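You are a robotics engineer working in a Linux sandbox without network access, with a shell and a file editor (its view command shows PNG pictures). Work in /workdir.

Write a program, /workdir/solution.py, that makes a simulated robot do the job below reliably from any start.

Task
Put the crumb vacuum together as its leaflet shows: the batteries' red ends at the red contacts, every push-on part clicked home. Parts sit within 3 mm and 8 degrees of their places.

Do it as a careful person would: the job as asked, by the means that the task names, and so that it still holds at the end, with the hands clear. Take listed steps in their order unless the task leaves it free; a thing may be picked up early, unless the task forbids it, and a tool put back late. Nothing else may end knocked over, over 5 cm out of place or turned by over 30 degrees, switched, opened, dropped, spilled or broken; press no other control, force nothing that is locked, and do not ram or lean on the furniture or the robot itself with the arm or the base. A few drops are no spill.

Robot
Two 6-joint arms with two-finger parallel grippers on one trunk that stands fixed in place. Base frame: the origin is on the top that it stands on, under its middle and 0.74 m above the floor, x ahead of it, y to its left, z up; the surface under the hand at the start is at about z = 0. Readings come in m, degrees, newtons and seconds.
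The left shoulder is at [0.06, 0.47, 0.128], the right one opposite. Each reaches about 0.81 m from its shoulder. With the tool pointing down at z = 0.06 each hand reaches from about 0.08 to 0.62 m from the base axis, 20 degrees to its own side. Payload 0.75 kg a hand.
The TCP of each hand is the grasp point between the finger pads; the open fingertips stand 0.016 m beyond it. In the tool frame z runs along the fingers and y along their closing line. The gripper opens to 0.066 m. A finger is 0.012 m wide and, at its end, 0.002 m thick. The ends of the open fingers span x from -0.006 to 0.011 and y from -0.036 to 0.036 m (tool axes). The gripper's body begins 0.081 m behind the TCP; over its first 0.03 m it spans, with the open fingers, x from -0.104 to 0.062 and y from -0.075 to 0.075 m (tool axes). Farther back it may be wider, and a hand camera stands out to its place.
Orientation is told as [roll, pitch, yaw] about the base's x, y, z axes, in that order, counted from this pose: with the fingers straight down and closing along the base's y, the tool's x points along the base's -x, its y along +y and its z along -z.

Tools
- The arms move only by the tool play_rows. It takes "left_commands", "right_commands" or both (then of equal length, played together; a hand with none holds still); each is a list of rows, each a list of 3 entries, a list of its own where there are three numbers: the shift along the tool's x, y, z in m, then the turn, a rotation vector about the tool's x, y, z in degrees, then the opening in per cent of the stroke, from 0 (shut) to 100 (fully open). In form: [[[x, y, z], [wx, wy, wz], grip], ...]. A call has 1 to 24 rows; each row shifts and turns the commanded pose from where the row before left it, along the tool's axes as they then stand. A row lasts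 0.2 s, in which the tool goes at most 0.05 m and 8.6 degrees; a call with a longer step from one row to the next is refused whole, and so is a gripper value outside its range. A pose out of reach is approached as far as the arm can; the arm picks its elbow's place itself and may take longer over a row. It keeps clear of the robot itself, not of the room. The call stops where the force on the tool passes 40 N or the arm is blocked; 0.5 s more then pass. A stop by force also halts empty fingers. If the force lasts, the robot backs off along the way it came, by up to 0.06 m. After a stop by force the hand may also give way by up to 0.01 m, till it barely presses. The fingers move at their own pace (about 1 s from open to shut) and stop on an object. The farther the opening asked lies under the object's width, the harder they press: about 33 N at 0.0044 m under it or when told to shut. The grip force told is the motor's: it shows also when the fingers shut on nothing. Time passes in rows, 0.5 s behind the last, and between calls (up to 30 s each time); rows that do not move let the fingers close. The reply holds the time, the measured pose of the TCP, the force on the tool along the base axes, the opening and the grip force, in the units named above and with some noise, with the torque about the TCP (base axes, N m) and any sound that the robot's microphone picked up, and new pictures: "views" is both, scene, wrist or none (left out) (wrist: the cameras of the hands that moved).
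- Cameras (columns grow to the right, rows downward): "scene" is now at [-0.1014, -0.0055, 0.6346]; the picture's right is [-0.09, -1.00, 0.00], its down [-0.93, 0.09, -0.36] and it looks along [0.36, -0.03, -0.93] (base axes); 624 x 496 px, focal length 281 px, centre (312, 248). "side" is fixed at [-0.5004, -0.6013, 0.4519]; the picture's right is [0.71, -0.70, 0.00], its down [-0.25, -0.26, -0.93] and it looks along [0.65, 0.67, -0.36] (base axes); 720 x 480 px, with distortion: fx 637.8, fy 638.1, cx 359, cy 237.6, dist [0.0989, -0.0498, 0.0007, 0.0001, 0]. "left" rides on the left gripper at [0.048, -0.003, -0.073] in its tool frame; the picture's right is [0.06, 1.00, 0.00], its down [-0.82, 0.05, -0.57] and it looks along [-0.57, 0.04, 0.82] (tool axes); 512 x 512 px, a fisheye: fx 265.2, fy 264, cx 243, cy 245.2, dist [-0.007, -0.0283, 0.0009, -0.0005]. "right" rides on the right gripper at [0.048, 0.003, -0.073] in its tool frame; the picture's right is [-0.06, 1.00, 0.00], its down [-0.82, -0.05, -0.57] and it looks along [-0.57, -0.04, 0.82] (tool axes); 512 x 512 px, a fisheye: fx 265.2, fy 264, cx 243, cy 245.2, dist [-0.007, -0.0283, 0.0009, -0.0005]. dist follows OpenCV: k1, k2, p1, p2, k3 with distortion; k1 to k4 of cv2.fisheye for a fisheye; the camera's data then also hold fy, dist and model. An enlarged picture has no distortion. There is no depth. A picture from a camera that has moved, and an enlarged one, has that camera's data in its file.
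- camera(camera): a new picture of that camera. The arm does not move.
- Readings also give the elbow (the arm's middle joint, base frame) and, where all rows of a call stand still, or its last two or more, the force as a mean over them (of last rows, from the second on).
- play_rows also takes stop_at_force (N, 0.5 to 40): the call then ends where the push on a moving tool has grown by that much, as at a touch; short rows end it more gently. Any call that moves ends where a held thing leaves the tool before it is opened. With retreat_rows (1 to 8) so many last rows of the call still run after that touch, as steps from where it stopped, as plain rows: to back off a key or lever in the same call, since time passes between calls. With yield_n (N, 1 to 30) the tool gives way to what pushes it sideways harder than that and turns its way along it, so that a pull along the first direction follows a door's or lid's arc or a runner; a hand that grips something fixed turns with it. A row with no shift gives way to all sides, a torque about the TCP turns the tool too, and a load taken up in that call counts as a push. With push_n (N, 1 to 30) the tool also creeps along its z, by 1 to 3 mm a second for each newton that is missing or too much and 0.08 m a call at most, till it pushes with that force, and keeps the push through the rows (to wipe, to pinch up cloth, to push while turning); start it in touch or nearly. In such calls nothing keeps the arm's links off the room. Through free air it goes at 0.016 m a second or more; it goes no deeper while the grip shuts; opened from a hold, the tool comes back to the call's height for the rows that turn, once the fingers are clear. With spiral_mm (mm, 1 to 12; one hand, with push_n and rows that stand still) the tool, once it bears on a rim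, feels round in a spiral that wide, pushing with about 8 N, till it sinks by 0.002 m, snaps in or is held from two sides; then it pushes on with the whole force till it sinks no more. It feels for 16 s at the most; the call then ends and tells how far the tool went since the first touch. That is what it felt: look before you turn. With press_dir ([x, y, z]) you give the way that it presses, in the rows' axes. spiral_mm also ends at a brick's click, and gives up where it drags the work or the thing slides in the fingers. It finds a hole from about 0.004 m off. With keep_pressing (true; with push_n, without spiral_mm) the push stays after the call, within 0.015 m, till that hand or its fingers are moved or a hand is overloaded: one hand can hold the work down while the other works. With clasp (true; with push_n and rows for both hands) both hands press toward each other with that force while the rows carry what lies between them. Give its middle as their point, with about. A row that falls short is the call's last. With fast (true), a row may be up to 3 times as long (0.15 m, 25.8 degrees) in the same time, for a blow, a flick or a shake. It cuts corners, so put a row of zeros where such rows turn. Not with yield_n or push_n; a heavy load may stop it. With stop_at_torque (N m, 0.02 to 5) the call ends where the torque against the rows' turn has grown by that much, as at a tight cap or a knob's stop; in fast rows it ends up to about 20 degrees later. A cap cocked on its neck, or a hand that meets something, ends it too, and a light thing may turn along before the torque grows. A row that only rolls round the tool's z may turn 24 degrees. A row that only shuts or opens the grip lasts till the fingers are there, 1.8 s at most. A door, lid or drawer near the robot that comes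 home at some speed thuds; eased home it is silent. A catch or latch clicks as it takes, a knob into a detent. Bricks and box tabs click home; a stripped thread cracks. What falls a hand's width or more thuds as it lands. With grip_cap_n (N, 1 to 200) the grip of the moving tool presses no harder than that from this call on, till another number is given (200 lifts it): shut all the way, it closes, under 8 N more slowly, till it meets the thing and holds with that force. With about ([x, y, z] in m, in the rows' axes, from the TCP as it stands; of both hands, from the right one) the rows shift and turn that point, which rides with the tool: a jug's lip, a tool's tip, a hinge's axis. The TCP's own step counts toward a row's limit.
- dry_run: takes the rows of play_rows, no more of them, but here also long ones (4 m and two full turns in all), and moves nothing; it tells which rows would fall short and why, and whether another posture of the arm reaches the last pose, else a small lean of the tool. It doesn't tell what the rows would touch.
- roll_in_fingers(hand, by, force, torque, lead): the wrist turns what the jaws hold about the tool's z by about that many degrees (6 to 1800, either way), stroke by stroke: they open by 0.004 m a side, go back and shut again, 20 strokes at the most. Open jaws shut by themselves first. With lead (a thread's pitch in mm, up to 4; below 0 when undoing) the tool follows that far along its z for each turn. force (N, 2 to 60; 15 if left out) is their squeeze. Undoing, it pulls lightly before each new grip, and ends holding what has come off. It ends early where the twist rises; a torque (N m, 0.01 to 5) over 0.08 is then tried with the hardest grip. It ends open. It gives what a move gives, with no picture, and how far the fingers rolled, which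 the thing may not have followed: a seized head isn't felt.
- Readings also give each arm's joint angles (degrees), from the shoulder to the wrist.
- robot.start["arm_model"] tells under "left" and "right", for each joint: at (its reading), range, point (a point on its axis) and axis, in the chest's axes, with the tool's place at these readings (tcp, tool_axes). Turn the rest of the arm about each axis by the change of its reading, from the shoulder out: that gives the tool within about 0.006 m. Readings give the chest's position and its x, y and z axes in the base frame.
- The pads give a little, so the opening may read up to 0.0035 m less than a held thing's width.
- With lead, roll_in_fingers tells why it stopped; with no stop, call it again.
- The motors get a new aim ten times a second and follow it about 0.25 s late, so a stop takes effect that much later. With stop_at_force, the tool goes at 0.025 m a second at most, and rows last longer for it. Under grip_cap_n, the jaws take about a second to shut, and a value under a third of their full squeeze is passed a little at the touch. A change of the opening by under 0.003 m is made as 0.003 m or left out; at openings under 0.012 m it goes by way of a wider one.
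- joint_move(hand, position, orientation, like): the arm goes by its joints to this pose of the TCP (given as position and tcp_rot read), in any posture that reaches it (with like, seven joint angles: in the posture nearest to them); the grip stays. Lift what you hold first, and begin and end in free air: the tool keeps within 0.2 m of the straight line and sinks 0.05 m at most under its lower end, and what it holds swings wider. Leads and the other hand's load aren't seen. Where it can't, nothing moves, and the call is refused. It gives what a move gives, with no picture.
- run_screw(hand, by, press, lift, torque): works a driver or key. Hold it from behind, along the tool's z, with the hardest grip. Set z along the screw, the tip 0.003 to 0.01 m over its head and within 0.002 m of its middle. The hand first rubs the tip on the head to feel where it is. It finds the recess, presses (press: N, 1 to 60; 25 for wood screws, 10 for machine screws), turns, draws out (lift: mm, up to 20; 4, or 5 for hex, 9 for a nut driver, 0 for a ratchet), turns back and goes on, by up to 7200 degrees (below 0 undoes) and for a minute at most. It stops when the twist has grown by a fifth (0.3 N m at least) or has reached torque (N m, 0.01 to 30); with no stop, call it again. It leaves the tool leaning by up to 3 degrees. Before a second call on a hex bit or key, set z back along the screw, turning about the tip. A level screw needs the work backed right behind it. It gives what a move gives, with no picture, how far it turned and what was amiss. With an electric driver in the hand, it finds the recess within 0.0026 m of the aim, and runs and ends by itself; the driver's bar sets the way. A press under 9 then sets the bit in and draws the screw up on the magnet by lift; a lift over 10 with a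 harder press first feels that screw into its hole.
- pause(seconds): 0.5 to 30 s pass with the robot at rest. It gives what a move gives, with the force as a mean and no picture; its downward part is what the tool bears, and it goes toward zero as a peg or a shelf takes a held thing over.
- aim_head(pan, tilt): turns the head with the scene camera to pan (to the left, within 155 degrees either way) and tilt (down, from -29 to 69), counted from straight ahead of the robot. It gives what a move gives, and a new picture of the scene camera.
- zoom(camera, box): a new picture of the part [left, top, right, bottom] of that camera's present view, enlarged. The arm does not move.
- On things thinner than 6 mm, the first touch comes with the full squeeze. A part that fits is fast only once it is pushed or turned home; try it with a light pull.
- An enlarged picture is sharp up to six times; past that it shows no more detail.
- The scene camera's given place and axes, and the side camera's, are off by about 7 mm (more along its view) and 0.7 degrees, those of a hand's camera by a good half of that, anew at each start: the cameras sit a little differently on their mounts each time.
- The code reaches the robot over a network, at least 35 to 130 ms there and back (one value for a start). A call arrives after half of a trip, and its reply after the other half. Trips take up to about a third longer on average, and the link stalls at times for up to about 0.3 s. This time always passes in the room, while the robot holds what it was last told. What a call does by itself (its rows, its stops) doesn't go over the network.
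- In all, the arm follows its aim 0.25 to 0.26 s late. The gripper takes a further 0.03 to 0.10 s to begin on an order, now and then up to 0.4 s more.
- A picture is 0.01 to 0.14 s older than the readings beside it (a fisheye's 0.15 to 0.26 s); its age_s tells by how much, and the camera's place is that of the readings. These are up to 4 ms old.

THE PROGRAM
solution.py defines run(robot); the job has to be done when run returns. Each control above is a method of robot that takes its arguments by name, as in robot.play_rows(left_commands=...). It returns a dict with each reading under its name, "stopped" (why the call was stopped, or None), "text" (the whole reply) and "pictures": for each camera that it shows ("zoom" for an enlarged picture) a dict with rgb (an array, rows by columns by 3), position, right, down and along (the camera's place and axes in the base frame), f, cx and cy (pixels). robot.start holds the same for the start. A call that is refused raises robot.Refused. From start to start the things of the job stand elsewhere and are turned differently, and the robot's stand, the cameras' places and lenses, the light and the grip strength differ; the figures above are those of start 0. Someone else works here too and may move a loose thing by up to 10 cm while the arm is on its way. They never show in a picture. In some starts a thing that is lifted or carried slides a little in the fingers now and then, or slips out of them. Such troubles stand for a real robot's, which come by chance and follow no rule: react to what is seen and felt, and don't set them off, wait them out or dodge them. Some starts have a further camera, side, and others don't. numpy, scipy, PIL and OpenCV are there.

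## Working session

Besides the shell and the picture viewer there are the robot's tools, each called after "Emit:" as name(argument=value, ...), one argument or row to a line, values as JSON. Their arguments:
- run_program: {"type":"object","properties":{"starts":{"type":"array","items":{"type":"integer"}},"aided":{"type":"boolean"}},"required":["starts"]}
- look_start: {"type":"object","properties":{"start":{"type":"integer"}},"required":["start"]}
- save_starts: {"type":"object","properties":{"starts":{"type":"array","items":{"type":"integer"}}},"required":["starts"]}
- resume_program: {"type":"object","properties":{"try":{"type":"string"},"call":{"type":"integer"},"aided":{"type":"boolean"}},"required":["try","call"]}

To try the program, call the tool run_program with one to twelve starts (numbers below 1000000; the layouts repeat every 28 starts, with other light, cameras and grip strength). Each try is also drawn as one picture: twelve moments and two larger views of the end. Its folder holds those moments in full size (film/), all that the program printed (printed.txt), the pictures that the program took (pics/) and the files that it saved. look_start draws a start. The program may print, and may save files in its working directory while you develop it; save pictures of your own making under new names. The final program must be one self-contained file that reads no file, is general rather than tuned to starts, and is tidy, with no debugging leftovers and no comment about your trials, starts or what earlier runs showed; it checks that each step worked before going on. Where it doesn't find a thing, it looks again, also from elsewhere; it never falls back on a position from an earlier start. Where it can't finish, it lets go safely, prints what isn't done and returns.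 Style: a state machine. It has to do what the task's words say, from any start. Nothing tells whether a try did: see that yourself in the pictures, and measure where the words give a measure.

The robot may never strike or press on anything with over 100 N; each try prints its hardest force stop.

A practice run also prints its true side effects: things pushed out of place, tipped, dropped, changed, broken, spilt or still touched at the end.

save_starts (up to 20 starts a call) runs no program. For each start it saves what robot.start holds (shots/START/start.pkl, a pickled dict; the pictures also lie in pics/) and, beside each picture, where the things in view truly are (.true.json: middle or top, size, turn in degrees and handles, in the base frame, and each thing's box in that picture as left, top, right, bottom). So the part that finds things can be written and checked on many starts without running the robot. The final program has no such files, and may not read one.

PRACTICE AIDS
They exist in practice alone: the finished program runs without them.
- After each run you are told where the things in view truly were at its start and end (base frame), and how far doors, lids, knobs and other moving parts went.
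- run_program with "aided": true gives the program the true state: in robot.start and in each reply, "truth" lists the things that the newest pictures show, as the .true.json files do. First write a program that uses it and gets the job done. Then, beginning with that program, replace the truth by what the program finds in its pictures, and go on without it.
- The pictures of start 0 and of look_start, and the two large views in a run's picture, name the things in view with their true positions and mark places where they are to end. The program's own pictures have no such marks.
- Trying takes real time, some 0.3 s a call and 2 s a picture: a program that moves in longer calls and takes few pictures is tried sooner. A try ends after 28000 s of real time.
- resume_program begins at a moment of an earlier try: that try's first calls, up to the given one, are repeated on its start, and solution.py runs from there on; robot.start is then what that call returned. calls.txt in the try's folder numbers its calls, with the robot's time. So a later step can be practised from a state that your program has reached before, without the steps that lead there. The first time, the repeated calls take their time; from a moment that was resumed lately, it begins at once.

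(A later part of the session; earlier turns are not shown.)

```bash
cd /workdir && cat src/a_geom.py src/b_view.py src/c_model.py
```

```text
"""Puts the crumb vacuum together as its leaflet shows.

Parts are found by fitting edge models to camera pictures.  The head camera says
roughly where a part is; the hand cameras measure it against the fingers.  All
lengths are in metres and all poses are 4 x 4 matrices in the base frame.
"""
import copy

import cv2
import numpy as np
from scipy.spatial import KDTree
from scipy.spatial.transform import Rotation

MM = 0.001
UP = np.array([0.0, 0.0, 1.0])
TOOL_DOWN = np.diag([-1.0, 1.0, -1.0])


# ---------------------------------------------------------------- geometry

def unit(v):
    v = np.asarray(v, float)
    return v / np.maximum(np.linalg.norm(v, axis=-1, keepdims=True), 1e-12)


def pose(rotation=np.eye(3), position=(0, 0, 0)):
    T = np.eye(4)
    T[:3, :3], T[:3, 3] = rotation, position
    return T


def inverse(T):
    return pose(T[:3, :3].T, -T[:3, :3].T @ T[:3, 3])


def apply(T, points):
    return np.asarray(points, float) @ T[:3, :3].T + T[:3, 3]


def shift(x=0.0, y=0.0, z=0.0):
    return pose(position=(x, y, z))


def moved(T, offset):
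    return pose(T[:3, :3], T[:3, 3] + offset)


def rotation_by(vector):
    """The rotation matrix of a rotation vector in radians."""
    return cv2.Rodrigues(np.asarray(vector, float))[0]


def rotation_vector(R):
    return Rotation.from_matrix(R).as_rotvec()


def nearest_rotation(M):
    u, _, vt = np.linalg.svd(M)
    return u @ vt


def turn(axis, degrees):
    return rotation_by(unit(axis) * np.radians(degrees))


def turn_onto(a, b):
    """The smallest rotation that takes direction a to direction b."""
    axis = np.cross(unit(a), unit(b))
    if np.linalg.norm(axis) < 1e-9:
        return np.eye(3) if np.dot(a, b) > 0 else turn(np.cross(a, [0.6, 0.8, 0.1]), 180)
    return turn(axis, angle_between(a, b))


def angle_between(a, b):
    return np.degrees(np.arccos(np.clip(unit(a) @ unit(b), -1, 1)))


def heading(v):
    return np.degrees(np.arctan2(v[1], v[0]))


def bearing(degrees):
    return turn(UP, degrees)[:, 0]


def wrap(degrees, period=360):
    return (degrees + period / 2) % period - period / 2


def flat(v):
    return np.array([v[0], v[1], 0.0])


def upright(position, yaw=0.0):
    return pose(turn(UP, yaw), position)


def lying(position, yaw):
    """The pose of a turned part whose axis lies level and points along yaw."""
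    return pose(turn(UP, yaw) @ turn([0, 1, 0], 90), position)


def tilt_of(T):
    return angle_between(T[:3, 2], UP)


def apart(a, b):
    """The level distance between two points."""
    return float(np.hypot(a[0] - b[0], a[1] - b[1]))


def from_rpy(rpy):
    return Rotation.from_euler('xyz', rpy, degrees=True).as_matrix() @ TOOL_DOWN


def to_rpy(R):
    return Rotation.from_matrix(R @ TOOL_DOWN).as_euler('xyz', degrees=True)


# ---------------------------------------------------------------- pictures

def camera_pose(picture):
    axes = np.column_stack([picture['right'], picture['down'], picture['along']])
    return pose(nearest_rotation(axes), picture['position'])


def colour_change(step):
    """The size of a difference in tone; a change of hue counts more than one of brightness."""
    grey = step.mean(-1)
    return np.sqrt(grey ** 2 + 3 * ((step - grey[..., None]) ** 2).mean(-1))


class View:
    """A picture with the lens of its camera, taken from the pose T."""

    def __init__(self, picture, T):
        self.rgb, self.T = picture['rgb'], T
        self.height, self.width = self.rgb.shape[:2]
        self.f = np.array([picture['f'], picture.get('fy', picture['f'])])
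        self.c = np.array([picture['cx'], picture['cy']])
        self.fisheye = picture['dist'] if picture.get('model') == 'fisheye' else None
        self.colour = cv2.GaussianBlur(self.rgb.astype(np.float32), (0, 0), 0.7)
        self.tone = np.log(self.colour + 25)
        self.grain = 1.5 * float(np.median(np.abs(np.diff(self.tone[::4].mean(2), axis=1))))
        self.hidden = np.zeros((self.height, self.width), np.uint8)
        if self.fisheye is not None:
            self.hidden[:] = 1
            cv2.circle(self.hidden, tuple(int(c) for c in self.c), int(self.f[0] * 1.03), 0, -1)
        self.layers = {}

    @property
    def eye(self):
        return self.T[:3, 3]

    def bend(self, theta):
        k, t2 = self.fisheye, theta * theta
        return theta * (1 + t2 * (k[0] + t2 * (k[1] + t2 * (k[2] + t2 * k[3]))))

    def project(self, points):
        p = (np.asarray(points, float) - self.eye) @ self.T[:3, :3]
        if self.fisheye is None:
            return p[..., :2] / np.maximum(p[..., 2:], 1e-3) * self.f + self.c
        r = np.maximum(np.linalg.norm(p[..., :2], axis=-1, keepdims=True), 1e-12)
        return p[..., :2] / r * self.bend(np.minimum(np.arctan2(r, p[..., 2:]), 1.4)) * self.f + self.c

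    def rays(self, pixels):
        q = (np.asarray(pixels, float) - self.c) / self.f
        z = np.ones(q.shape[:-1] + (1,))
        if self.fisheye is not None:
            r = np.maximum(np.linalg.norm(q, axis=-1, keepdims=True), 1e-12)
            theta = r
            for _ in range(8):
                theta = np.minimum(theta + r - self.bend(theta), 1.4)
            q, z = q / r * np.sin(theta), np.cos(theta)
        return unit(np.concatenate([q, z], -1)) @ self.T[:3, :3].T

    def pixels_per_metre(self, point):
        side = unit(np.cross(point - self.eye, self.T[:3, 1] + 0.01))
        return max(np.linalg.norm(self.project(point + side * MM) - self.project(point)) / MM, 100)

    def shows(self, pixels, margin=2):
        u, v = pixels[..., 0], pixels[..., 1]
        inside = (u > margin) & (u < self.width - 1 - margin) & (v > margin) & (v < self.height - 1 - margin)
        rows = np.clip(v, 0, self.height - 1).astype(int)
        return inside & (self.hidden[rows, np.clip(u, 0, self.width - 1).astype(int)] == 0)

    def hide(self, corners):
        """Marks the convex body with these corners as standing in the way."""
        share = np.linspace(0, 1, 9)[:, None, None, None]
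        pixels = self.project((corners[:, None] * share + corners * (1 - share)).reshape(-1, 3))
        outline = cv2.convexHull(np.clip(pixels, -20000, 20000).astype(np.int32))
        cv2.fillConvexPoly(self.hidden, outline, 1)
        cv2.polylines(self.hidden, [outline], True, 1, 5)

    def sample(self, image, pixels):
        """The image's values at pixel positions of any array shape."""
        points = np.asarray(pixels, np.float32).reshape(-1, 2)
        grid = np.resize(points, (-(-len(points) // 1024), 1024, 2))
        values = cv2.remap(image, grid, None, cv2.INTER_LINEAR, borderMode=cv2.BORDER_REPLICATE)
        return values.reshape(-1, *image.shape[2:])[:len(points)].reshape(pixels.shape[:-1] + image.shape[2:])

    def contrast(self, pixels, normals):
        """How strongly the colour changes across a line through each pixel."""
        return colour_change(self.sample(self.tone, pixels + normals * 0.75)
                             - self.sample(self.tone, pixels - normals * 0.75))

    def edge_layers(self, shrink):
        """For eight directions, where the shrunken picture has an edge that faces that way."""
        if shrink not in self.layers:
            size = (self.width // shrink, self.height // shrink)
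            whole = np.s_[:size[1] * shrink, :size[0] * shrink]
            tone = cv2.resize(self.tone[whole], size, interpolation=cv2.INTER_AREA)
            free = cv2.resize(self.hidden[whole], size, interpolation=cv2.INTER_NEAREST) == 0
            dy, dx = np.gradient(tone, axis=(0, 1))
            change = np.array([colour_change(dx * float(np.cos(a)) + dy * float(np.sin(a)))
                               for a in np.arange(8) * np.pi / 8])
            self.layers[shrink] = np.tanh((change - np.roll(change, 4, 0)) / 0.05) * free
        return self.layers[shrink]


# ---------------------------------------------------------------- edge models

class Shape:
    """A turned body with some blocks on it, given in millimetres.

    outline: (radius, height) corners of the section; rings: the circular edges that show;
    sides: (radius, from, to) of the cylinders whose flanks show; blocks: (middle, half size);
    lines: (from, to) of further straight edges, which repeat every period degrees round the axis.
    """

    def __init__(self, outline, rings, sides=(), blocks=(), lines=(), period=0):
        corners = np.array(outline, float).reshape(-1, 2) * MM
        self.faces = np.stack([corners, np.roll(corners, -1, 0)], 1)
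        self.rings = np.array(rings, float).reshape(-1, 2) * MM
        self.sides = np.array(sides, float).reshape(-1, 3) * MM
        self.blocks = np.array(blocks, float).reshape(-1, 2, 3) * MM
        self.lines = np.array(lines, float).reshape(-1, 2, 3) * MM
        self.period, self.stretch = period, np.ones(3)
        self.radius, self.top = corners.max(0)
        self.bottom = corners[:, 1].min()
        self.middle = (self.top + self.bottom) / 2 * UP
        self.size = np.hypot(self.radius, self.top - self.middle[2])
        self.turned = Shape(outline, rings, sides) if period else self

    def squashed(self, share):
        """The same shape pressed to this share of its width along its y."""
        shape = copy.copy(self)
        shape.stretch, shape.turned = np.array([1, share, 1]), shape
        return shape

    def surface(self, spacing=3 * MM):
        """Points all over the body."""
        lines = [*self.lines, *(edge for block in self.blocks for edge in top_edges(*block))]
        points = [along_lines(lines, spacing)[0]] if lines else []
        for r, z in np.vstack([self.faces[:, 0], along_lines(self.faces, spacing)[0]]):
            points.append(circle(r, z, int(2 * np.pi * r / spacing) + 1))
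        return np.concatenate(points)

    def edges(self, eye, spacing):
        """Points on the edges and the edges' directions there, for a camera at eye."""
        eye, points, tangents, lines = eye / self.stretch, [], [], list(self.lines)
        for r, z in self.rings:
            points.append(circle(r, z, max(8, int(2 * np.pi * r / spacing))))
            tangents.append(unit(np.cross(UP, points[-1])))
        for r, low, high in self.sides:
            if np.hypot(*eye[:2]) > 1.5 * r:
                for sign in (-1, 1):
                    out = bearing(heading(eye) + sign * np.degrees(np.arccos(r / np.hypot(*eye[:2])))) * r
                    lines.append((out + low * UP, out + high * UP))
        if lines:
            p, t = along_lines(lines, spacing)
            points.append(p)
            tangents.append(t)
        return np.concatenate(points) * self.stretch, np.concatenate(tangents) * self.stretch

    def covers(self, points, eye, gap=1.0 * MM):
        """Which of the points this body hides from a camera at eye."""
        points, d = points / self.stretch, unit((eye - points) / self.stretch)
        with np.errstate(all='ignore'):
            (r0, z0), (r1, z1) = self.faces[:, 0].T[..., None], self.faces[:, 1].T[..., None]
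            pp, pd, dd = (points[:, :2] ** 2).sum(1), (points[:, :2] * d[:, :2]).sum(1), (d[:, :2] ** 2).sum(1)
            t = (z0 - points[:, 2]) / d[:, 2]
            r = np.sqrt(pp + 2 * t * pd + t * t * dd)
            hit = ((z0 == z1) & (t > gap) & ((r - r0) * (r - r1) < 0)).any(0)
            slope = (r1 - r0) / (z1 - z0)
            base, rate = r0 + slope * (points[:, 2] - z0), slope * d[:, 2]
            a, b, c = dd - rate ** 2, pd - base * rate, pp - base ** 2
            for sign in (-1, 1):
                t = (-b + sign * np.sqrt(b * b - a * c)) / a
                z = points[:, 2] + t * d[:, 2]
                hit |= ((t > gap) & ((z - z0) * (z - z1) < 0)).any(0)
            for middle, half in self.blocks:
                ends = np.sort([(middle - half - points) / d, (middle + half - points) / d], 0)
                hit |= ends[1].min(1) > np.maximum(ends[0].max(1), 0) + gap / 2
        return hit


class Assembly(Shape):
    """Shapes on one axis, given as (shape, pose), taken as one body."""

    def __init__(self, members):
        top = max(T[2, 3] + (shape.top if tilt_of(T) < 45 else shape.radius) for shape, T in members)
        super().__init__([(0, 0), (max(shape.radius for shape, _ in members) / MM, top / MM)], rings=[])
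        self.members = members
        for shape, T in members:
            if shape.period:
                self.period, self.lines = shape.period, apply(T, shape.lines)
                self.turned = Assembly([(s.turned, T) for s, T in members if tilt_of(T) < 45])

    def edges(self, eye, spacing):
        found = [(T, *shape.edges(apply(inverse(T), eye), spacing)) for shape, T in self.members]
        return (np.concatenate([apply(T, points) for T, points, _ in found]),
                np.concatenate([tangents @ T[:3, :3].T for T, _, tangents in found]))

    def covers(self, points, eye):
        hit = np.zeros(len(points), bool)
        for shape, T in self.members[::-1]:
            hit[~hit] = shape.covers(apply(inverse(T), points[~hit]), apply(inverse(T), eye))
        return hit


def circle(radius, height, count=12):
    angles = np.linspace(0, 2 * np.pi, count, endpoint=False)
    return np.column_stack([radius * np.cos(angles), radius * np.sin(angles), np.full(count, height)])


def top_edges(middle, half):
    corners = [np.add(middle, np.multiply(half, s)) for s in ((1, 1, 1), (-1, 1, 1), (-1, -1, 1), (1, -1, 1))]
    return list(zip(corners, corners[1:] + corners[:1]))


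def along_lines(lines, spacing):
    """Points spread over straight lines, and the lines' directions there."""
    points, tangents = [], []
    for a, b in lines:
        n = max(1, int(np.linalg.norm(b - a) / spacing))
        points.append(a + (np.arange(n)[:, None] + 0.5) / n * (b - a))
        tangents.append(np.tile(unit(b - a), (n, 1)))
    return np.concatenate(points), np.concatenate(tangents)


def unhidden(view, points, covers):
    """Which of the points the view shows past the covers, a list of (shape, pose)."""
    seen = view.shows(view.project(points))
    for shape, place in covers:
        back = inverse(place)
        seen[seen] = ~shape.covers(apply(back, points[seen]), apply(back, view.eye))
    return seen


def visible_edges(view, shape, T, covers=(), spacing=4.0):
    """Those edge points of the shape, in its own frame, that the view can show."""
    step = max(spacing / view.pixels_per_metre(apply(T, shape.middle)), 0.5 * MM)
    points, tangents = shape.edges(apply(inverse(T), view.eye), step)
    seen = unhidden(view, apply(T, points), [(shape, T), *covers])
    return points[seen], tangents[seen]


def drawn(view, T, points, tangents):
    """Where edge points fall in the picture, and the edges' normals there."""
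    pixels = view.project(apply(T, points))
    along = unit(view.project(apply(T, points + tangents * 0.1 * MM)) - pixels)
    return pixels, along[..., ::-1] * [1, -1]


def nearest_edges(view, pixels, normals, reach):
    """For each pixel, the way along its normal to the likeliest edge, and that edge's strength."""
    coarse = max(1.0, reach / 4)
    steps = np.arange(-np.ceil(reach / coarse) - 1, np.ceil(reach / coarse) + 1.1, 0.5) * coarse
    line = pixels[:, None] + steps[:, None] * normals[:, None]
    along = normals[:, None, ::-1] * [1.3, -1.3] * coarse
    c = sum(view.contrast(line + k * along, normals[:, None] * coarse) for k in (-1, 0, 1)) / 3
    left, mid, right = c[:, :-2], c[:, 1:-1], c[:, 2:]
    strength = np.tanh(np.maximum(mid - view.grain, 0) / (0.06 * coarse))
    score = (mid >= left) * (mid > right) * strength * np.exp(-0.5 * (steps[1:-1] / (0.6 * reach)) ** 2)
    rows, k = np.arange(len(pixels)), score.argmax(1)
    a, b, c = left[rows, k], mid[rows, k], right[rows, k]
    way = steps[1:-1][k] + 0.25 * coarse * np.clip((a - c) / np.minimum(a - 2 * b + c, -1e-9), -1, 1)
    return way, strength[rows, k] * (score[rows, k] > 0)


class Fit:
    """A pose found by fitting: the share of the model's edges that the picture bears out, their
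    number, and what the picture tells of the pose (the inverse of its covariance)."""

    def __init__(self, T, support=0.0, count=0, information=np.zeros((6, 6))):
        self.T, self.support, self.count, self.information = T, support, count, information


def fit(view, shape, start, slack, covers=(), reach=1.5 * MM, prior=None):
    """Moves the shape from the pose start till its edges lie on the picture's.

    slack: how far the pose may lie from prior (or start): (x, y, z) in mm along the view's
    reference axes, then tilt and spin in degrees, across and about the shape's own axis.
    """
    T, prior = start.copy(), start if prior is None else prior
    sigma = np.concatenate([np.array(slack[:3]) * MM, np.radians([slack[3], slack[3], slack[4]])]) + 1e-7
    scale = view.pixels_per_metre(apply(T, shape.middle))
    fine = max(2.0, 0.3 * MM * scale)
    for span in np.geomspace(max(reach * scale, 1.5 * fine), fine, 6):
        points, tangents = visible_edges(view, shape, T, covers, max(4.0, span))
        if len(points) < 10:
            return Fit(T)
        pixels, normals = drawn(view, T, points, tangents)
        way, strength = nearest_edges(view, pixels, normals, span)
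        goal = pixels + way[:, None] * normals
        world = apply(T, points)
        slope = np.stack([((view.project(world + e * 1e-5) - pixels) * normals).sum(1) for e in np.eye(3)], 1) / 1e-5
        J = np.hstack([slope, np.cross(points, slope @ T[:3, :3])])
        for width in (0.6, 0.45, 0.35, 0.3):
            miss = ((goal - view.project(apply(T, points))) * normals).sum(1)
            Jw = J.T * strength / (1 + (miss / (width * span)) ** 2) ** 2 / fine ** 2
            off = np.concatenate([prior[:3, 3] - T[:3, 3], rotation_vector(T[:3, :3].T @ prior[:3, :3])])
            step = np.linalg.solve(Jw @ J + np.diag(sigma ** -2), Jw @ miss + off / sigma ** 2)
            T = pose(T[:3, :3] @ rotation_by(step[3:]), T[:3, 3] + step[:3])
    return Fit(T, float(np.mean(strength * np.exp(-0.5 * (miss / (0.4 * fine)) ** 2))), len(points), Jw @ J)


def spun(view, shape, T, covers=()):
    """T turned about the shape's axis till its straight edges match the picture best."""
    points, tangents = along_lines(shape.lines, 2 * MM)
    blur = max(1.0, 0.4 * MM * view.pixels_per_metre(T[:3, 3]))

    def match(turned):
        pixels, normals = drawn(view, turned, points, tangents)
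        change = view.contrast(pixels, normals * blur) - view.contrast(pixels, normals[:, ::-1] * [blur, -blur])
        return np.sum(np.tanh(change / 0.1) * unhidden(view, apply(turned, points), covers))

    return max((T @ upright((0, 0, 0), angle) for angle in np.arange(0, shape.period, 1.5)), key=match)


def slide(view, shape, start, radius, covers=()):
    """Slides the shape's edges over the picture, up to radius from start.  Gives the two best
    matches as (score, pose); a pose keeps its height where the camera looks down on it."""
    middle = apply(start, shape.middle)
    scale = view.pixels_per_metre(middle)
    shrink = int(np.clip(min(shape.size / 30, radius / 12) * scale, 1, 5))
    points, tangents = visible_edges(view, shape, start, covers, 2.5 * shrink)
    if len(points) < 10:
        return []
    chosen = np.linspace(0, len(points) - 1, min(len(points), 120)).astype(int)
    pixels, normals = drawn(view, start, points[chosen], tangents[chosen])
    layers = view.edge_layers(shrink)
    n = int(min(radius * scale / shrink + 1, 80))
    total = np.zeros((2 * n + 1, 2 * n + 1), np.float32)
    facing = np.round(np.arctan2(normals[:, 1], normals[:, 0]) * 8 / np.pi).astype(int) % 8
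    for (u, v), k in zip(np.round((pixels + 0.5) / shrink - 0.5).astype(int) - n, facing):
        patch = layers[k, max(v, 0):v + 2 * n + 1, max(u, 0):u + 2 * n + 1]
        top, left = max(-v, 0), max(-u, 0)
        total[top:top + patch.shape[0], left:left + patch.shape[1]] += patch
    matches, sight = [], middle - view.eye
    keep = UP if abs(unit(sight)[2]) > 0.5 else unit(sight)
    for _ in range(2):
        _, score, _, at = cv2.minMaxLoc(total)
        ray = view.rays(view.project(middle) + (np.array(at) - n) * shrink)
        matches.append((score / len(pixels), moved(start, ray * (sight @ keep) / (ray @ keep) - sight)))
        cv2.circle(total, at, 4, -len(pixels), -1)
    return matches


def best_matches(view, shape, starts, radius, covers=(), keep=3, wanted=lambda T: True):
    """The few wanted poses, within radius of any of the starts, where the shape's edges match best."""
    matches = sorted((m for T in starts for m in slide(view, shape, T, radius, covers)), key=lambda m: -m[0])
    poses = []
    for _, T in matches[:40 * keep]:
        new = all(angle_between(T[:3, 2], other[:3, 2]) > 12 or np.linalg.norm((T - other)[:3, 3]) > 2 * MM
                  for other in poses)
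        if new and wanted(T):
            poses.append(T)
            if len(poses) == keep:
                break
    return poses


def search(view, shape, starts, radius, slack, covers=(), keep=5, wanted=lambda T: True):
    """The best fit of the shape, at any spin, within radius of any of the starts."""
    poses = best_matches(view, shape.turned, starts, radius, covers, keep, wanted) + [T for T in starts[:1] if wanted(T)]
    fits = [fit(view, shape.turned, T, (*slack[:4], 0), covers) for T in poses]
    best = max(fits, key=lambda f: f.support, default=Fit(starts[0]))
    if shape.period and best.count:
        best = fit(view, shape, spun(view, shape, best.T, covers), (*slack[:4], 3), covers, 0.7 * MM)
    return best
```

```bash
cd /workdir && cat src/d_parts.py src/e_arm.py
```

```text
# ---------------------------------------------------------------- the parts

def mirrored(points):
    return [(sx * x, sy * y, z) for x, y, z in points for sx in (-1, 1) for sy in (-1, 1)]


def spokes(count, inner, outer, height, half_width):
    return [tuple(turn(UP, 360 * k / count) @ (r, side * half_width, height) for r in (inner, outer))
            for k in range(count) for side in (-1, 1)]


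CONTACTS = [(middle, (6, 1.5, 5.5)) for middle in mirrored([(28.1, 27.35, 19.4)])]
GUIDES = [((x, 0, 17.2), (0.8, 3.2, 3.3)) for x in (-36.7, -18.8, 18.8, 36.7)]
BAR = ((0, 0, 7.6), (18, 3, 4.4))
RIM = top_edges((0, 0, 7), (135, 130, 7)) + top_edges((0, 0, 7), (131, 126, 7))
STAND = ((-75, -20, 13), (15, 15, 9))
CRADLES = [((-75, y, 7.5), (4, 1.5, 3.5)) for y in (30.5, 48.5, 80.5, 98.5)]

POT = Shape(
    [(7.7, 0), (49, 0), (52, 3), (52, 34), (49, 34), (49, 42), (46.4, 42), (45.4, 41), (45.4, 29), (41.8, 29),
     (41.8, 26), (48, 26), (48, 3), (11.1, 3), (11.1, 18), (7.7, 18)],
    rings=[(52, 34), (49, 34), (49, 42), (46.4, 42), (45.4, 41), (45.4, 29), (41.8, 29), (41.8, 26), (11.1, 18),
           (7.7, 18)],
    sides=[(52, 4, 33)])
VALVE = Shape(
    [(11.4, 0), (14.8, 0), (14.8, 8.8), (13.8, 10), (0, 10), (0, 7), (11.4, 7)],
    rings=[(14.8, 8.8), (14.8, 0), (13.8, 10)], sides=[(14.8, 1, 8)])
FILTER = Shape(
    [(0, 0), (44.7, 0), (44.7, 8), (39.8, 8), (39.8, 3.2), (0, 3.2)],
    rings=[(44.7, 8), (39.8, 8), (39.8, 3.2), (44.7, 0)],
    blocks=[BAR], lines=top_edges(*BAR) + top_edges((0, 0, 3.3), (18, 3, 0)), period=180)
HOUSING = Shape(
    [(49.3, 0), (53, 0), (53, 32), (50.3, 32), (49.3, 31), (49.3, 12), (15.8, 12), (15.8, 8.6), (49.3, 8.6)],
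    rings=[(53, 32), (50.3, 32), (49.3, 31), (49.3, 12), (53, 0), (15.8, 12)], sides=[(53, 1, 31)])
FAN = Shape(
    [(2.85, 0), (27.9, 0), (27.9, 3), (7.05, 3), (7.05, 17), (3.9, 17), (2.85, 16)],
    rings=[(27.9, 3), (7.05, 17), (3.9, 17), (2.85, 16), (27.9, 0)], lines=spokes(8, 10, 27, 11, 1), period=45)
DECK = Shape(
    [(2.6, 11), (45, 11), (45, 0), (48.8, 0), (48.8, 4.9), (52.8, 4.9), (52.8, 7.9), (48.9, 7.9), (48.9, 11.9),
     (47.1, 13.9), (15.6, 13.9), (15.6, 28.9), (13.7, 28.9), (12.5, 27.7), (12.5, 14.5), (2.6, 14.5)],
    rings=[(52.8, 4.9), (52.8, 7.9), (48.9, 7.9), (48.9, 11.9), (47.1, 13.9), (15.6, 28.9), (13.7, 28.9),
           (12.5, 27.7), (2.6, 14.5), (15.6, 13.9)],
    blocks=CONTACTS + GUIDES, lines=[edge for block in CONTACTS + GUIDES for edge in top_edges(*block)], period=180)
MOTOR = Shape(
    [(0, -18), (1.5, -18), (1.5, 0), (11, 0), (12, 1), (12, 25), (11, 26), (0, 26)],
    rings=[(11, 0), (12, 1), (12, 22), (12, 25), (11, 26), (1.5, -17.5)], sides=[(12, 2, 24), (1.5, -17, -1)])
BATTERY = Shape(
    [(0, -25), (7, -25), (7, 25), (0, 25)], rings=[(7, -24.6), (7, 10), (7, 24.6)], sides=[(7, -24, 24)])
SHELL = Shape(
    [(49.3, 0), (52.8, 0), (52.8, 21.8), (20.9, 37.8), (20.9, 49.9), (12.9, 49.9), (11.9, 48.9), (11.9, 37.9),
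     (0, 37.9), (0, 34), (20, 34), (49.3, 20)],
    rings=[(52.8, 21.8), (52.8, 0), (20.9, 37.8), (20.9, 49.9), (12.9, 49.9), (11.9, 48.9), (11.9, 37.9)],
    sides=[(52.8, 1, 21), (20.9, 39, 49)])
BUTTON = Shape(
    [(0, 0), (10, 0), (11.45, 1.4), (11.45, 18.5), (9.95, 20), (0, 20)],
    rings=[(11.45, 18.5), (9.95, 20), (11.45, 1.4)], sides=[(11.45, 2, 18)])
TRAYS = {'left': Shape([(0, 0), (60, 0)], rings=[], lines=RIM),
         'right': Shape([(0, 0), (60, 0)], rings=[], blocks=[STAND] + CRADLES, lines=RIM + top_edges(*STAND))}
TRAY_FLOOR = 4 * MM


# ---------------------------------------------------------------- the arms

STROKE = 66 * MM
TIP = np.array([5.3, 0, 15.4]) * MM                        # middle of the fingers' ends, tool frame
FINGER_EDGES = np.array([[(9.5, 0, 15.5), (1, 0, 15.1)], [(-1.4, 0.2, 12.4), (-21.1, 5.7, -41.1)],
                         [(9.2, 3.0, 13.5), (17.1, 19.1, -24.8)]]) * MM
FINGER = np.array([(11, 0, 15.6), (-0.5, 0, 15.2), (11, 2, 15.6), (-0.5, 2, 15.2), (-29, 6.7, -61), (-29, 34, -61),
                   (21, 5, -35), (20, 24, -35)]) * MM
KNUCKLE = np.array([(x, y, z) for x, z in ((25, -38), (31, -46), (31, -58), (-29, -61), (-29, -80), (31, -80))
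                    for y in (5, 34)]) * MM
FRICTION = np.array([0.2, 0.6, 0.48, 0.12, 0.22, 0.33])    # degrees by which a turning joint trails
STIFFNESS = np.array([400, 400, 290, 10, 10, 10])            # N m per radian
OFFSET_SPREAD = np.array([1.5, 0.8, 0.8, 2.5, 1.5, 2.5])   # degrees by which the joints' readings may be off
# How far the hand stands out, in mm, at some distances behind the fingers' ends: toward the camera,
# away from it, and sideways from each finger's inner face.
HAND_BACK, HAND_FRONT, HAND_REAR, HAND_SIDE = np.array(
    [(0, 11, 0.5, 2), (50, 21, 19, 24), (53, 31, 20, 34), (86, 31, 29, 34), (87, 62, 104, 75)]).T * MM


class Setback(Exception):
    """A step didn't go as planned."""


def both_fingers(points, width):
    """Points given on one finger, for each of the two at this opening."""
    return [(points + (0, width / 2, 0)) * (1, side, 1) for side in (-1, 1)]


def clearance(tool, opening, points, spread=0.0):
    """How far the hand keeps off the points, each of which may lie up to spread to one side."""
    x, y, z = apply(inverse(tool), points).T
    front, rear, side = (np.interp(TIP[2] - z, HAND_BACK, out) for out in (HAND_FRONT, HAND_REAR, HAND_SIDE))
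    beside = np.max([x - front, -x - rear, np.abs(y) - np.minimum(side + opening / 2, HAND_SIDE[-1])], 0)
    return float(np.min(np.maximum(beside - spread, z - TIP[2]), initial=1.0))


class Chain:
    """The joints of one arm, in degrees."""

    def __init__(self, start, side):
        model = start['arm_model'][side]
        chest = pose(nearest_rotation(np.transpose(start['chest axes'])), start['chest position'])
        self.real = [k for k, axis in enumerate(model['axis']) if any(axis)]
        self.axes = unit(np.array(model['axis'])[self.real]) @ chest[:3, :3].T
        self.points = apply(chest, np.array(model['point'])[self.real])
        self.rest = np.array(model['at'])[self.real]
        self.limits = np.array(model['range'])[self.real]
        self.tool = chest @ pose(nearest_rotation(np.transpose(model['tool_axes'])), model['tcp'])
        self.shoulder = self.points[1]

    def motion(self, q):
        """The tool's pose, and how it shifts and turns for a degree of each joint."""
        T, axes, points = np.eye(4), [], []
        for axis, point, angle in zip(self.axes, self.points, np.radians(q - self.rest)):
            axes.append(T[:3, :3] @ axis)
            points.append(T[:3, :3] @ point + T[:3, 3])
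            R = rotation_by(axis * angle)
            T = T @ pose(R, point - R @ point)
        T = T @ self.tool
        return T, np.radians(np.vstack([np.cross(axes, T[:3, 3] - np.array(points)).T, np.transpose(axes)]))

    def place(self, q):
        return self.motion(q)[0]

    def solve(self, goal, q):
        """The joint angles nearest to q that come closest to the goal."""
        for _ in range(25):
            T, J = self.motion(q)
            miss = np.concatenate([(goal - T)[:3, 3], rotation_vector(goal[:3, :3] @ T[:3, :3].T)])
            if np.abs(miss).max() < 1e-5:
                break
            step = np.linalg.solve(J.T @ J + 1e-10 * np.eye(6), J.T @ miss)
            q = q + step / max(1, np.abs(step).max() / 25)
        return q

    def posture(self, goal):
        """The joint angles for the goal with the wrist bent the usual way, or None if it is out of reach."""
        wrist = apply(goal, (0, 0, -0.2))
        swing = wrap(heading(wrist - self.shoulder) - heading(self.points[4] - self.shoulder))
        q = np.array([wrap(self.rest[0] + swing * self.axes[0][2]), 10, 100, 0, 70, 0])
        q = max((q + (0, 0, 0, 0, 0, roll) for roll in (-135, -45, 45, 135)),
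                key=lambda q: np.trace(self.place(q)[:3, :3].T @ goal[:3, :3]))
        q = wrap(self.solve(goal, q))
        inside = np.all((q > self.limits[:, 0] + 5) & (q < self.limits[:, 1] - 5)) and q[4] > 8 and abs(q[3]) < 110
        return q if inside and np.abs(self.place(q) - goal).max() < 1e-3 else None


class Arm:
    """One arm with its hand and camera.  Its poses are true ones: the readings, put right by
    what the camera has seen of things whose height and tilt are known."""

    def __init__(self, robot, side):
        self.robot, self.side = robot, side
        self.chain = Chain(robot.start, side)
        self.offsets, self.calibrated = np.zeros(6), False
        self.drift = np.zeros(3)        # from where the head has a thing to where this hand measures it
        self.lens = robot.start['pictures'][side]
        self.mount = self.given_mount = None
        self.opening, self.clicked = STROKE, False
        self.sense = np.zeros(6)
        self.read(robot.start)
        self.command, self.aim = self.chain.place(self.joints), self.joints

    # ---- readings

    def read(self, reply):
        told = pose(from_rpy(reply[self.side + '_tcp_rot']), reply[self.side + '_position'])
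        self.joints = self.chain.solve(told, np.array(reply[self.side + '_joint angles'])[self.chain.real])
        self.width = reply[self.side + '_gripper_width']
        self.force = np.array(reply[self.side + '_wrist_force'])
        self.clicked = self.clicked or 'snap' in reply['text'] or 'click' in reply['text']
        dev_read(self, reply)  #DEV
        return reply

    @property
    def tool(self):
        return self.chain.place(self.joints + self.offsets)

    @property
    def goal(self):
        """Where the tool was last told to be."""
        return self.chain.place(self.aim + self.offsets)

    def facing(self, point, swing=0.0):
        """The fingers straight down over a point, the camera on the shoulder's side, then swung round."""
        return from_rpy([0, 0, heading(point - self.chain.shoulder) + swing])

    def effort(self, tool):
        """How far the wrist has to turn from its ease for this pose, in steps of 30 degrees."""
        q = self.chain.posture(tool)
        if q is None:
            return np.inf
        return (abs(q[4] - 45) + 0.3 * abs(q[5]) if angle_between(tool[:3, 2], -UP) > 45 else abs(q[5])) / 30

    # ---- moving

    def course(self, goals, step):
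        """Joint readings along straight lines through the goals."""
        q, course = self.aim + self.offsets, []
        for goal in goals:
            start, first = self.chain.place(q), q
            near = np.abs(goal - start)[:3, :3].max() < 0.15 and np.abs(goal - start)[:3, 3].max() < 0.1
            last = self.chain.solve(goal, q) if near else self.chain.posture(goal)
            if last is None:
                raise Setback(f'the {self.side} hand cannot reach a pose')
            way = (goal - start)[:3, 3]
            n = int(max(np.linalg.norm(way) / step, np.abs(last - first).max() / 7) + 1)
            for share in np.arange(1, n + 1) / n:
                R = self.chain.place(first + share * (last - first))[:3, :3]
                q = self.chain.solve(pose(R, start[:3, 3] + share * way), q)
                course.append(q - self.offsets)
        return course

    def row(self, start, end):
        step = inverse(start) @ end
        return [step[:3, 3].tolist(), np.degrees(rotation_vector(step[:3, :3])).tolist(), 100 * self.opening / STROKE]

    def reaches(self, goals):
        """Whether the robot can go through the goals without meeting itself."""
        try:
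            course = self.course(goals, 0.08)
        except Setback:
            return False
        places = [self.command] + [self.chain.place(q) for q in course[::-1][::len(course) // 24 + 1][::-1]]
        rows = [self.row(a, b) for a, b in zip(places, places[1:])]
        try:
            return 'fall short' not in self.robot.dry_run(**{self.side + '_commands': rows})['text']
        except self.robot.Refused:
            return False

    def held_at(self, q, lead=0.0):
        """The command that holds the joints at these readings against their sag, with a lead in degrees."""
        stretch = apart(self.chain.place(q)[:3, 3], self.chain.shoulder)
        return self.chain.place(q + (0, -2.5 * stretch, -0.25, 0, 0, 0) + lead)

    def rows_to(self, command):
        """Rows that take the commanded pose there."""
        step = inverse(self.command) @ command
        spin = rotation_vector(step[:3, :3])
        n = int(max(np.linalg.norm(step[:3, 3]) / 0.049, np.degrees(np.linalg.norm(spin)) / 8.5) + 1)
        places = [self.command @ pose(rotation_by(spin * k / n), step[:3, 3] * k / n) for k in range(n + 1)]
        self.command = command
        return [self.row(a, b) for a, b in zip(places, places[1:])]

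    def follow(self, course, stay=False):
        """Plays joint readings, each joint led by as much as friction makes it trail.  Where the arm is
        to stay, the lead ends once it is there, or it would creep on."""
        rows = []
        for q in list(course) + [course[-1]] * 2 * stay:
            self.sense = np.where(np.abs(q - self.aim) > 0.02, np.sign(q - self.aim), self.sense)
            self.aim = q
            rows += self.rows_to(self.held_at(q, self.sense * FRICTION))
        if stay:
            rows += self.rows_to(self.held_at(self.aim))
        for k in range(0, len(rows), 24):
            self.play(rows[k:k + 24])

    def play(self, rows, **options):
        reply = self.read(self.robot.play_rows(**{self.side + '_commands': rows}, **options))
        if reply['stopped'] or 'out of reach' in reply['text']:
            self.anchor()
            raise Setback(reply['stopped'] or f'the {self.side} hand fell short')
        return reply

    def anchor(self):
        """Makes the place where the tool stands its commanded pose."""
        self.aim, self.command = self.joints, self.chain.place(self.joints)
        self.sense = np.zeros(6)
        try:
            self.read(self.robot.joint_move(hand=self.side, position=self.command[:3, 3].tolist(),
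                                            orientation=to_rpy(self.command[:3, :3]).tolist()))
        except self.robot.Refused:
            pass

    def go(self, *goals, step=0.03, stay=False):
        self.follow(self.course(goals, step), stay)

    def rise(self, height, step=0.012):
        self.go(moved(self.goal, height * UP), step=step, stay=True)

    def nudge(self, offset):
        self.play(self.rows_to(moved(self.command, offset)))
        self.aim = self.joints

    def glide(self, goal, point=TIP):
        """Lowers a point of the tool exactly to its place at the goal.  The joints keep sliding one way,
        so that they trail evenly, and each short step puts right what the one before has strayed.
        It comes in from the outside, since an outward step would turn the elbow back."""
        target = apply(goal, point)
        out = unit(flat(target - self.chain.shoulder))
        across = np.cross(UP, out)
        height = (apply(self.tool, point) - target)[2] - 3 * MM
        upper, lower = (self.chain.solve(moved(goal, z * UP + 2.5 * MM * out), self.joints + self.offsets) - self.offsets
                        for z in (height + 3 * MM, height))
        sense = np.where(np.abs(lower - upper) > 0.03, np.sign(lower - upper), 0)
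        self.play(self.rows_to(self.held_at(lower, sense * FRICTION)))
        level, drag = self.command[2, 3] - height, 0.0
        for _ in range(40):
            miss = target - apply(self.tool, point)
            behind = level - miss[2] - self.command[2, 3]
            dev_glide(self, miss, behind, across)  #DEV
            if miss[2] > -0.6 * MM:
                break
            if behind > 7 * MM:
                raise Setback(f'something is in the way of the {self.side} hand')
            drop = np.clip(-0.3 * miss[2], 1.2 * MM, 5 * MM)
            before, drag = drag, np.sign(miss @ across) * 0.8 * MM * (abs(miss @ across) > 0.4 * MM)
            self.nudge(min(0.5 * miss @ out, 0.25 * drop) * out + (0.5 * miss @ across + drag - before) * across
                       - drop * UP)
        self.aim = self.joints

    def push(self, goal, point, force, entry=1.0, beyond=2.5 * MM):
        """Goes on from a glide straight down to the goal, and where it is held up bears down harder,
        up to the force.  Higher than entry over the goal it doesn't force its way.  Gives the height left."""
        start, top = self.command, (apply(self.tool, point) - apply(goal, point))[2]
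        J = np.degrees(self.chain.motion(self.joints)[1])
        lean = np.degrees(-(J[:3] + np.cross(J[3:].T, goal[:3, :3] @ point).T)[2] / STIFFNESS)
        height, bearing_down = top, 0
        while height > -beyond and bearing_down <= (force if height < entry else min(force, 9)):
            line = moved(start, (height - top - 2 * MM) * UP)
            self.play(self.rows_to(self.chain.place(self.chain.solve(line, self.joints) + lean * bearing_down)))
            before, height = height, (apply(self.tool, point) - apply(goal, point))[2]
            dev_push(self, goal, point, bearing_down)  #DEV
            if self.clicked and height < 2 * MM:
                break
            if before - height < 0.6 * MM:
                bearing_down += 3 if bearing_down < 9 else 5
            elif before - height > 2.5 * MM:
                bearing_down = max(bearing_down - 3, 0)
        self.ease()
        return height

    def ease(self):
        """Takes the load off the joints where they stand."""
        self.aim = self.joints
        self.play(self.rows_to(self.held_at(self.aim)))

    def grip(self, opening):
        self.opening = float(np.clip(opening, 0, STROKE))
        self.play([self.row(self.command, self.command)] * 2)

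    # ---- seeing

    def look(self, point=None, radius=1.0):
        """A picture from the hand's camera, enlarged round the point if that gains detail."""
        picture = None
        if point is not None:
            whole = View(self.lens, self.tool @ self.mount)
            middle, half = whole.project(point), max(radius * whole.pixels_per_metre(point), 45)
            box = np.clip([middle - half, middle + half], 0, whole.width - 1).ravel()
            if half < 125 and min(box[2:] - box[:2]) > half:
                picture = self.robot.zoom(camera=self.side, box=[int(b) for b in box])['pictures']['zoom']
        if picture is None:
            picture = self.robot.camera(camera=self.side)['pictures'][self.side]
        self.joints = self.chain.solve(camera_pose(picture) @ inverse(self.given_mount), self.joints)
        view = View(picture, self.tool @ self.mount)
        for corners in both_fingers(FINGER, self.width) + both_fingers(KNUCKLE, self.width):
            view.hide(apply(self.tool, corners))
        return view

    def find_fingers(self):
        """Learns how the camera sits on the hand from the outlines of the fingers at two openings."""
        shots = []
        for opening in (0.4 * STROKE, STROKE):
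            self.grip(opening)
            picture = self.play([self.row(self.command, self.command)], views='wrist')['pictures'][self.side]
            given = self.given_mount = inverse(self.chain.place(self.joints)) @ camera_pose(picture)
            lines = np.concatenate(both_fingers(FINGER_EDGES, self.width))
            shots.append((View(picture, given), *along_lines(lines, 1.2 * MM)))
        steps = np.arange(-12, 12.1, 1.0) * MM
        shifts = np.stack(np.meshgrid(steps[3:-3], steps[3:-3], steps[::2]), -1).reshape(-1, 3)
        score = 0
        for view, points, tangents in shots:
            normals = drawn(view, np.eye(4), points[::4], tangents[::4])[1]
            pixels = view.project(points[::4] - (shifts @ given[:3, :3].T)[:, None])
            score = score + np.tanh(view.contrast(pixels, normals * 1.5) / 0.6).mean(1)
        x = np.concatenate([shifts[score.argmax()], np.zeros(3)])
        spread = np.concatenate([np.array([2.5, 2.5, 4]) * MM, np.radians([0.3] * 3)])

        def seen(view, points, x):
            view.T = given @ pose(rotation_by(x[3:]), x[:3])
            return view.project(points)

        for reach in (6, 4, 3, 2, 2):
            normal, side = np.diag(spread ** -2), -x / spread ** 2
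            for view, points, tangents in shots:
                J = np.stack([seen(view, points, x + e * 1e-5) - seen(view, points, x) for e in np.eye(6)], -1) / 1e-5
                pixels, normals = drawn(view, np.eye(4), points, tangents)
                way, strength = nearest_edges(view, pixels, normals, reach)
                J = (J * normals[..., None]).sum(1)
                Jw = J.T * strength / (1 + (way / (0.4 * reach)) ** 2) ** 2
                normal, side = normal + Jw @ J, side + Jw @ way
            x = x + np.linalg.solve(normal, side)
        self.mount = given @ pose(rotation_by(x[3:]), x[:3])

    def learn(self, sightings, place):
        """Puts the joints' readings right.  The sightings, as (readings, pose on the tool), show one upright
        thing; it stands at about the place and at just that height."""
        x, prior = np.concatenate([self.offsets, place]), np.concatenate([np.zeros(6), place])
        spread = np.concatenate([OFFSET_SPREAD, np.array([8, 8, 0.3]) * MM])
        scale = np.array([0.6 * MM] * 3 + [np.radians(0.5)] * 2)
        for width in (50, 10, 4, 3, 3):
            normal, side = np.diag(spread ** -2), (prior - x) / spread ** 2
            for q, seen in sightings:
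                tool, motion = self.chain.motion(q + x[:6])
                T, J = tool @ seen, np.zeros((5, 9))
                J[:3, :6] = motion[:3] + np.cross(motion[3:].T, (T - tool)[:3, 3]).T
                J[3:, :6] = np.cross(motion[3:].T, T[:3, 2]).T[:2]
                J[:3, 6:] = -np.eye(3)
                miss = np.concatenate([x[6:] - T[:3, 3], -T[:2, 2]]) / scale
                weight = 1 / (1 + miss @ miss / width ** 2)
                J = J / scale[:, None]
                normal, side = normal + weight * J.T @ J, side + weight * J.T @ miss
            x = x + np.linalg.solve(normal, side)
        self.offsets = x[:6]
```

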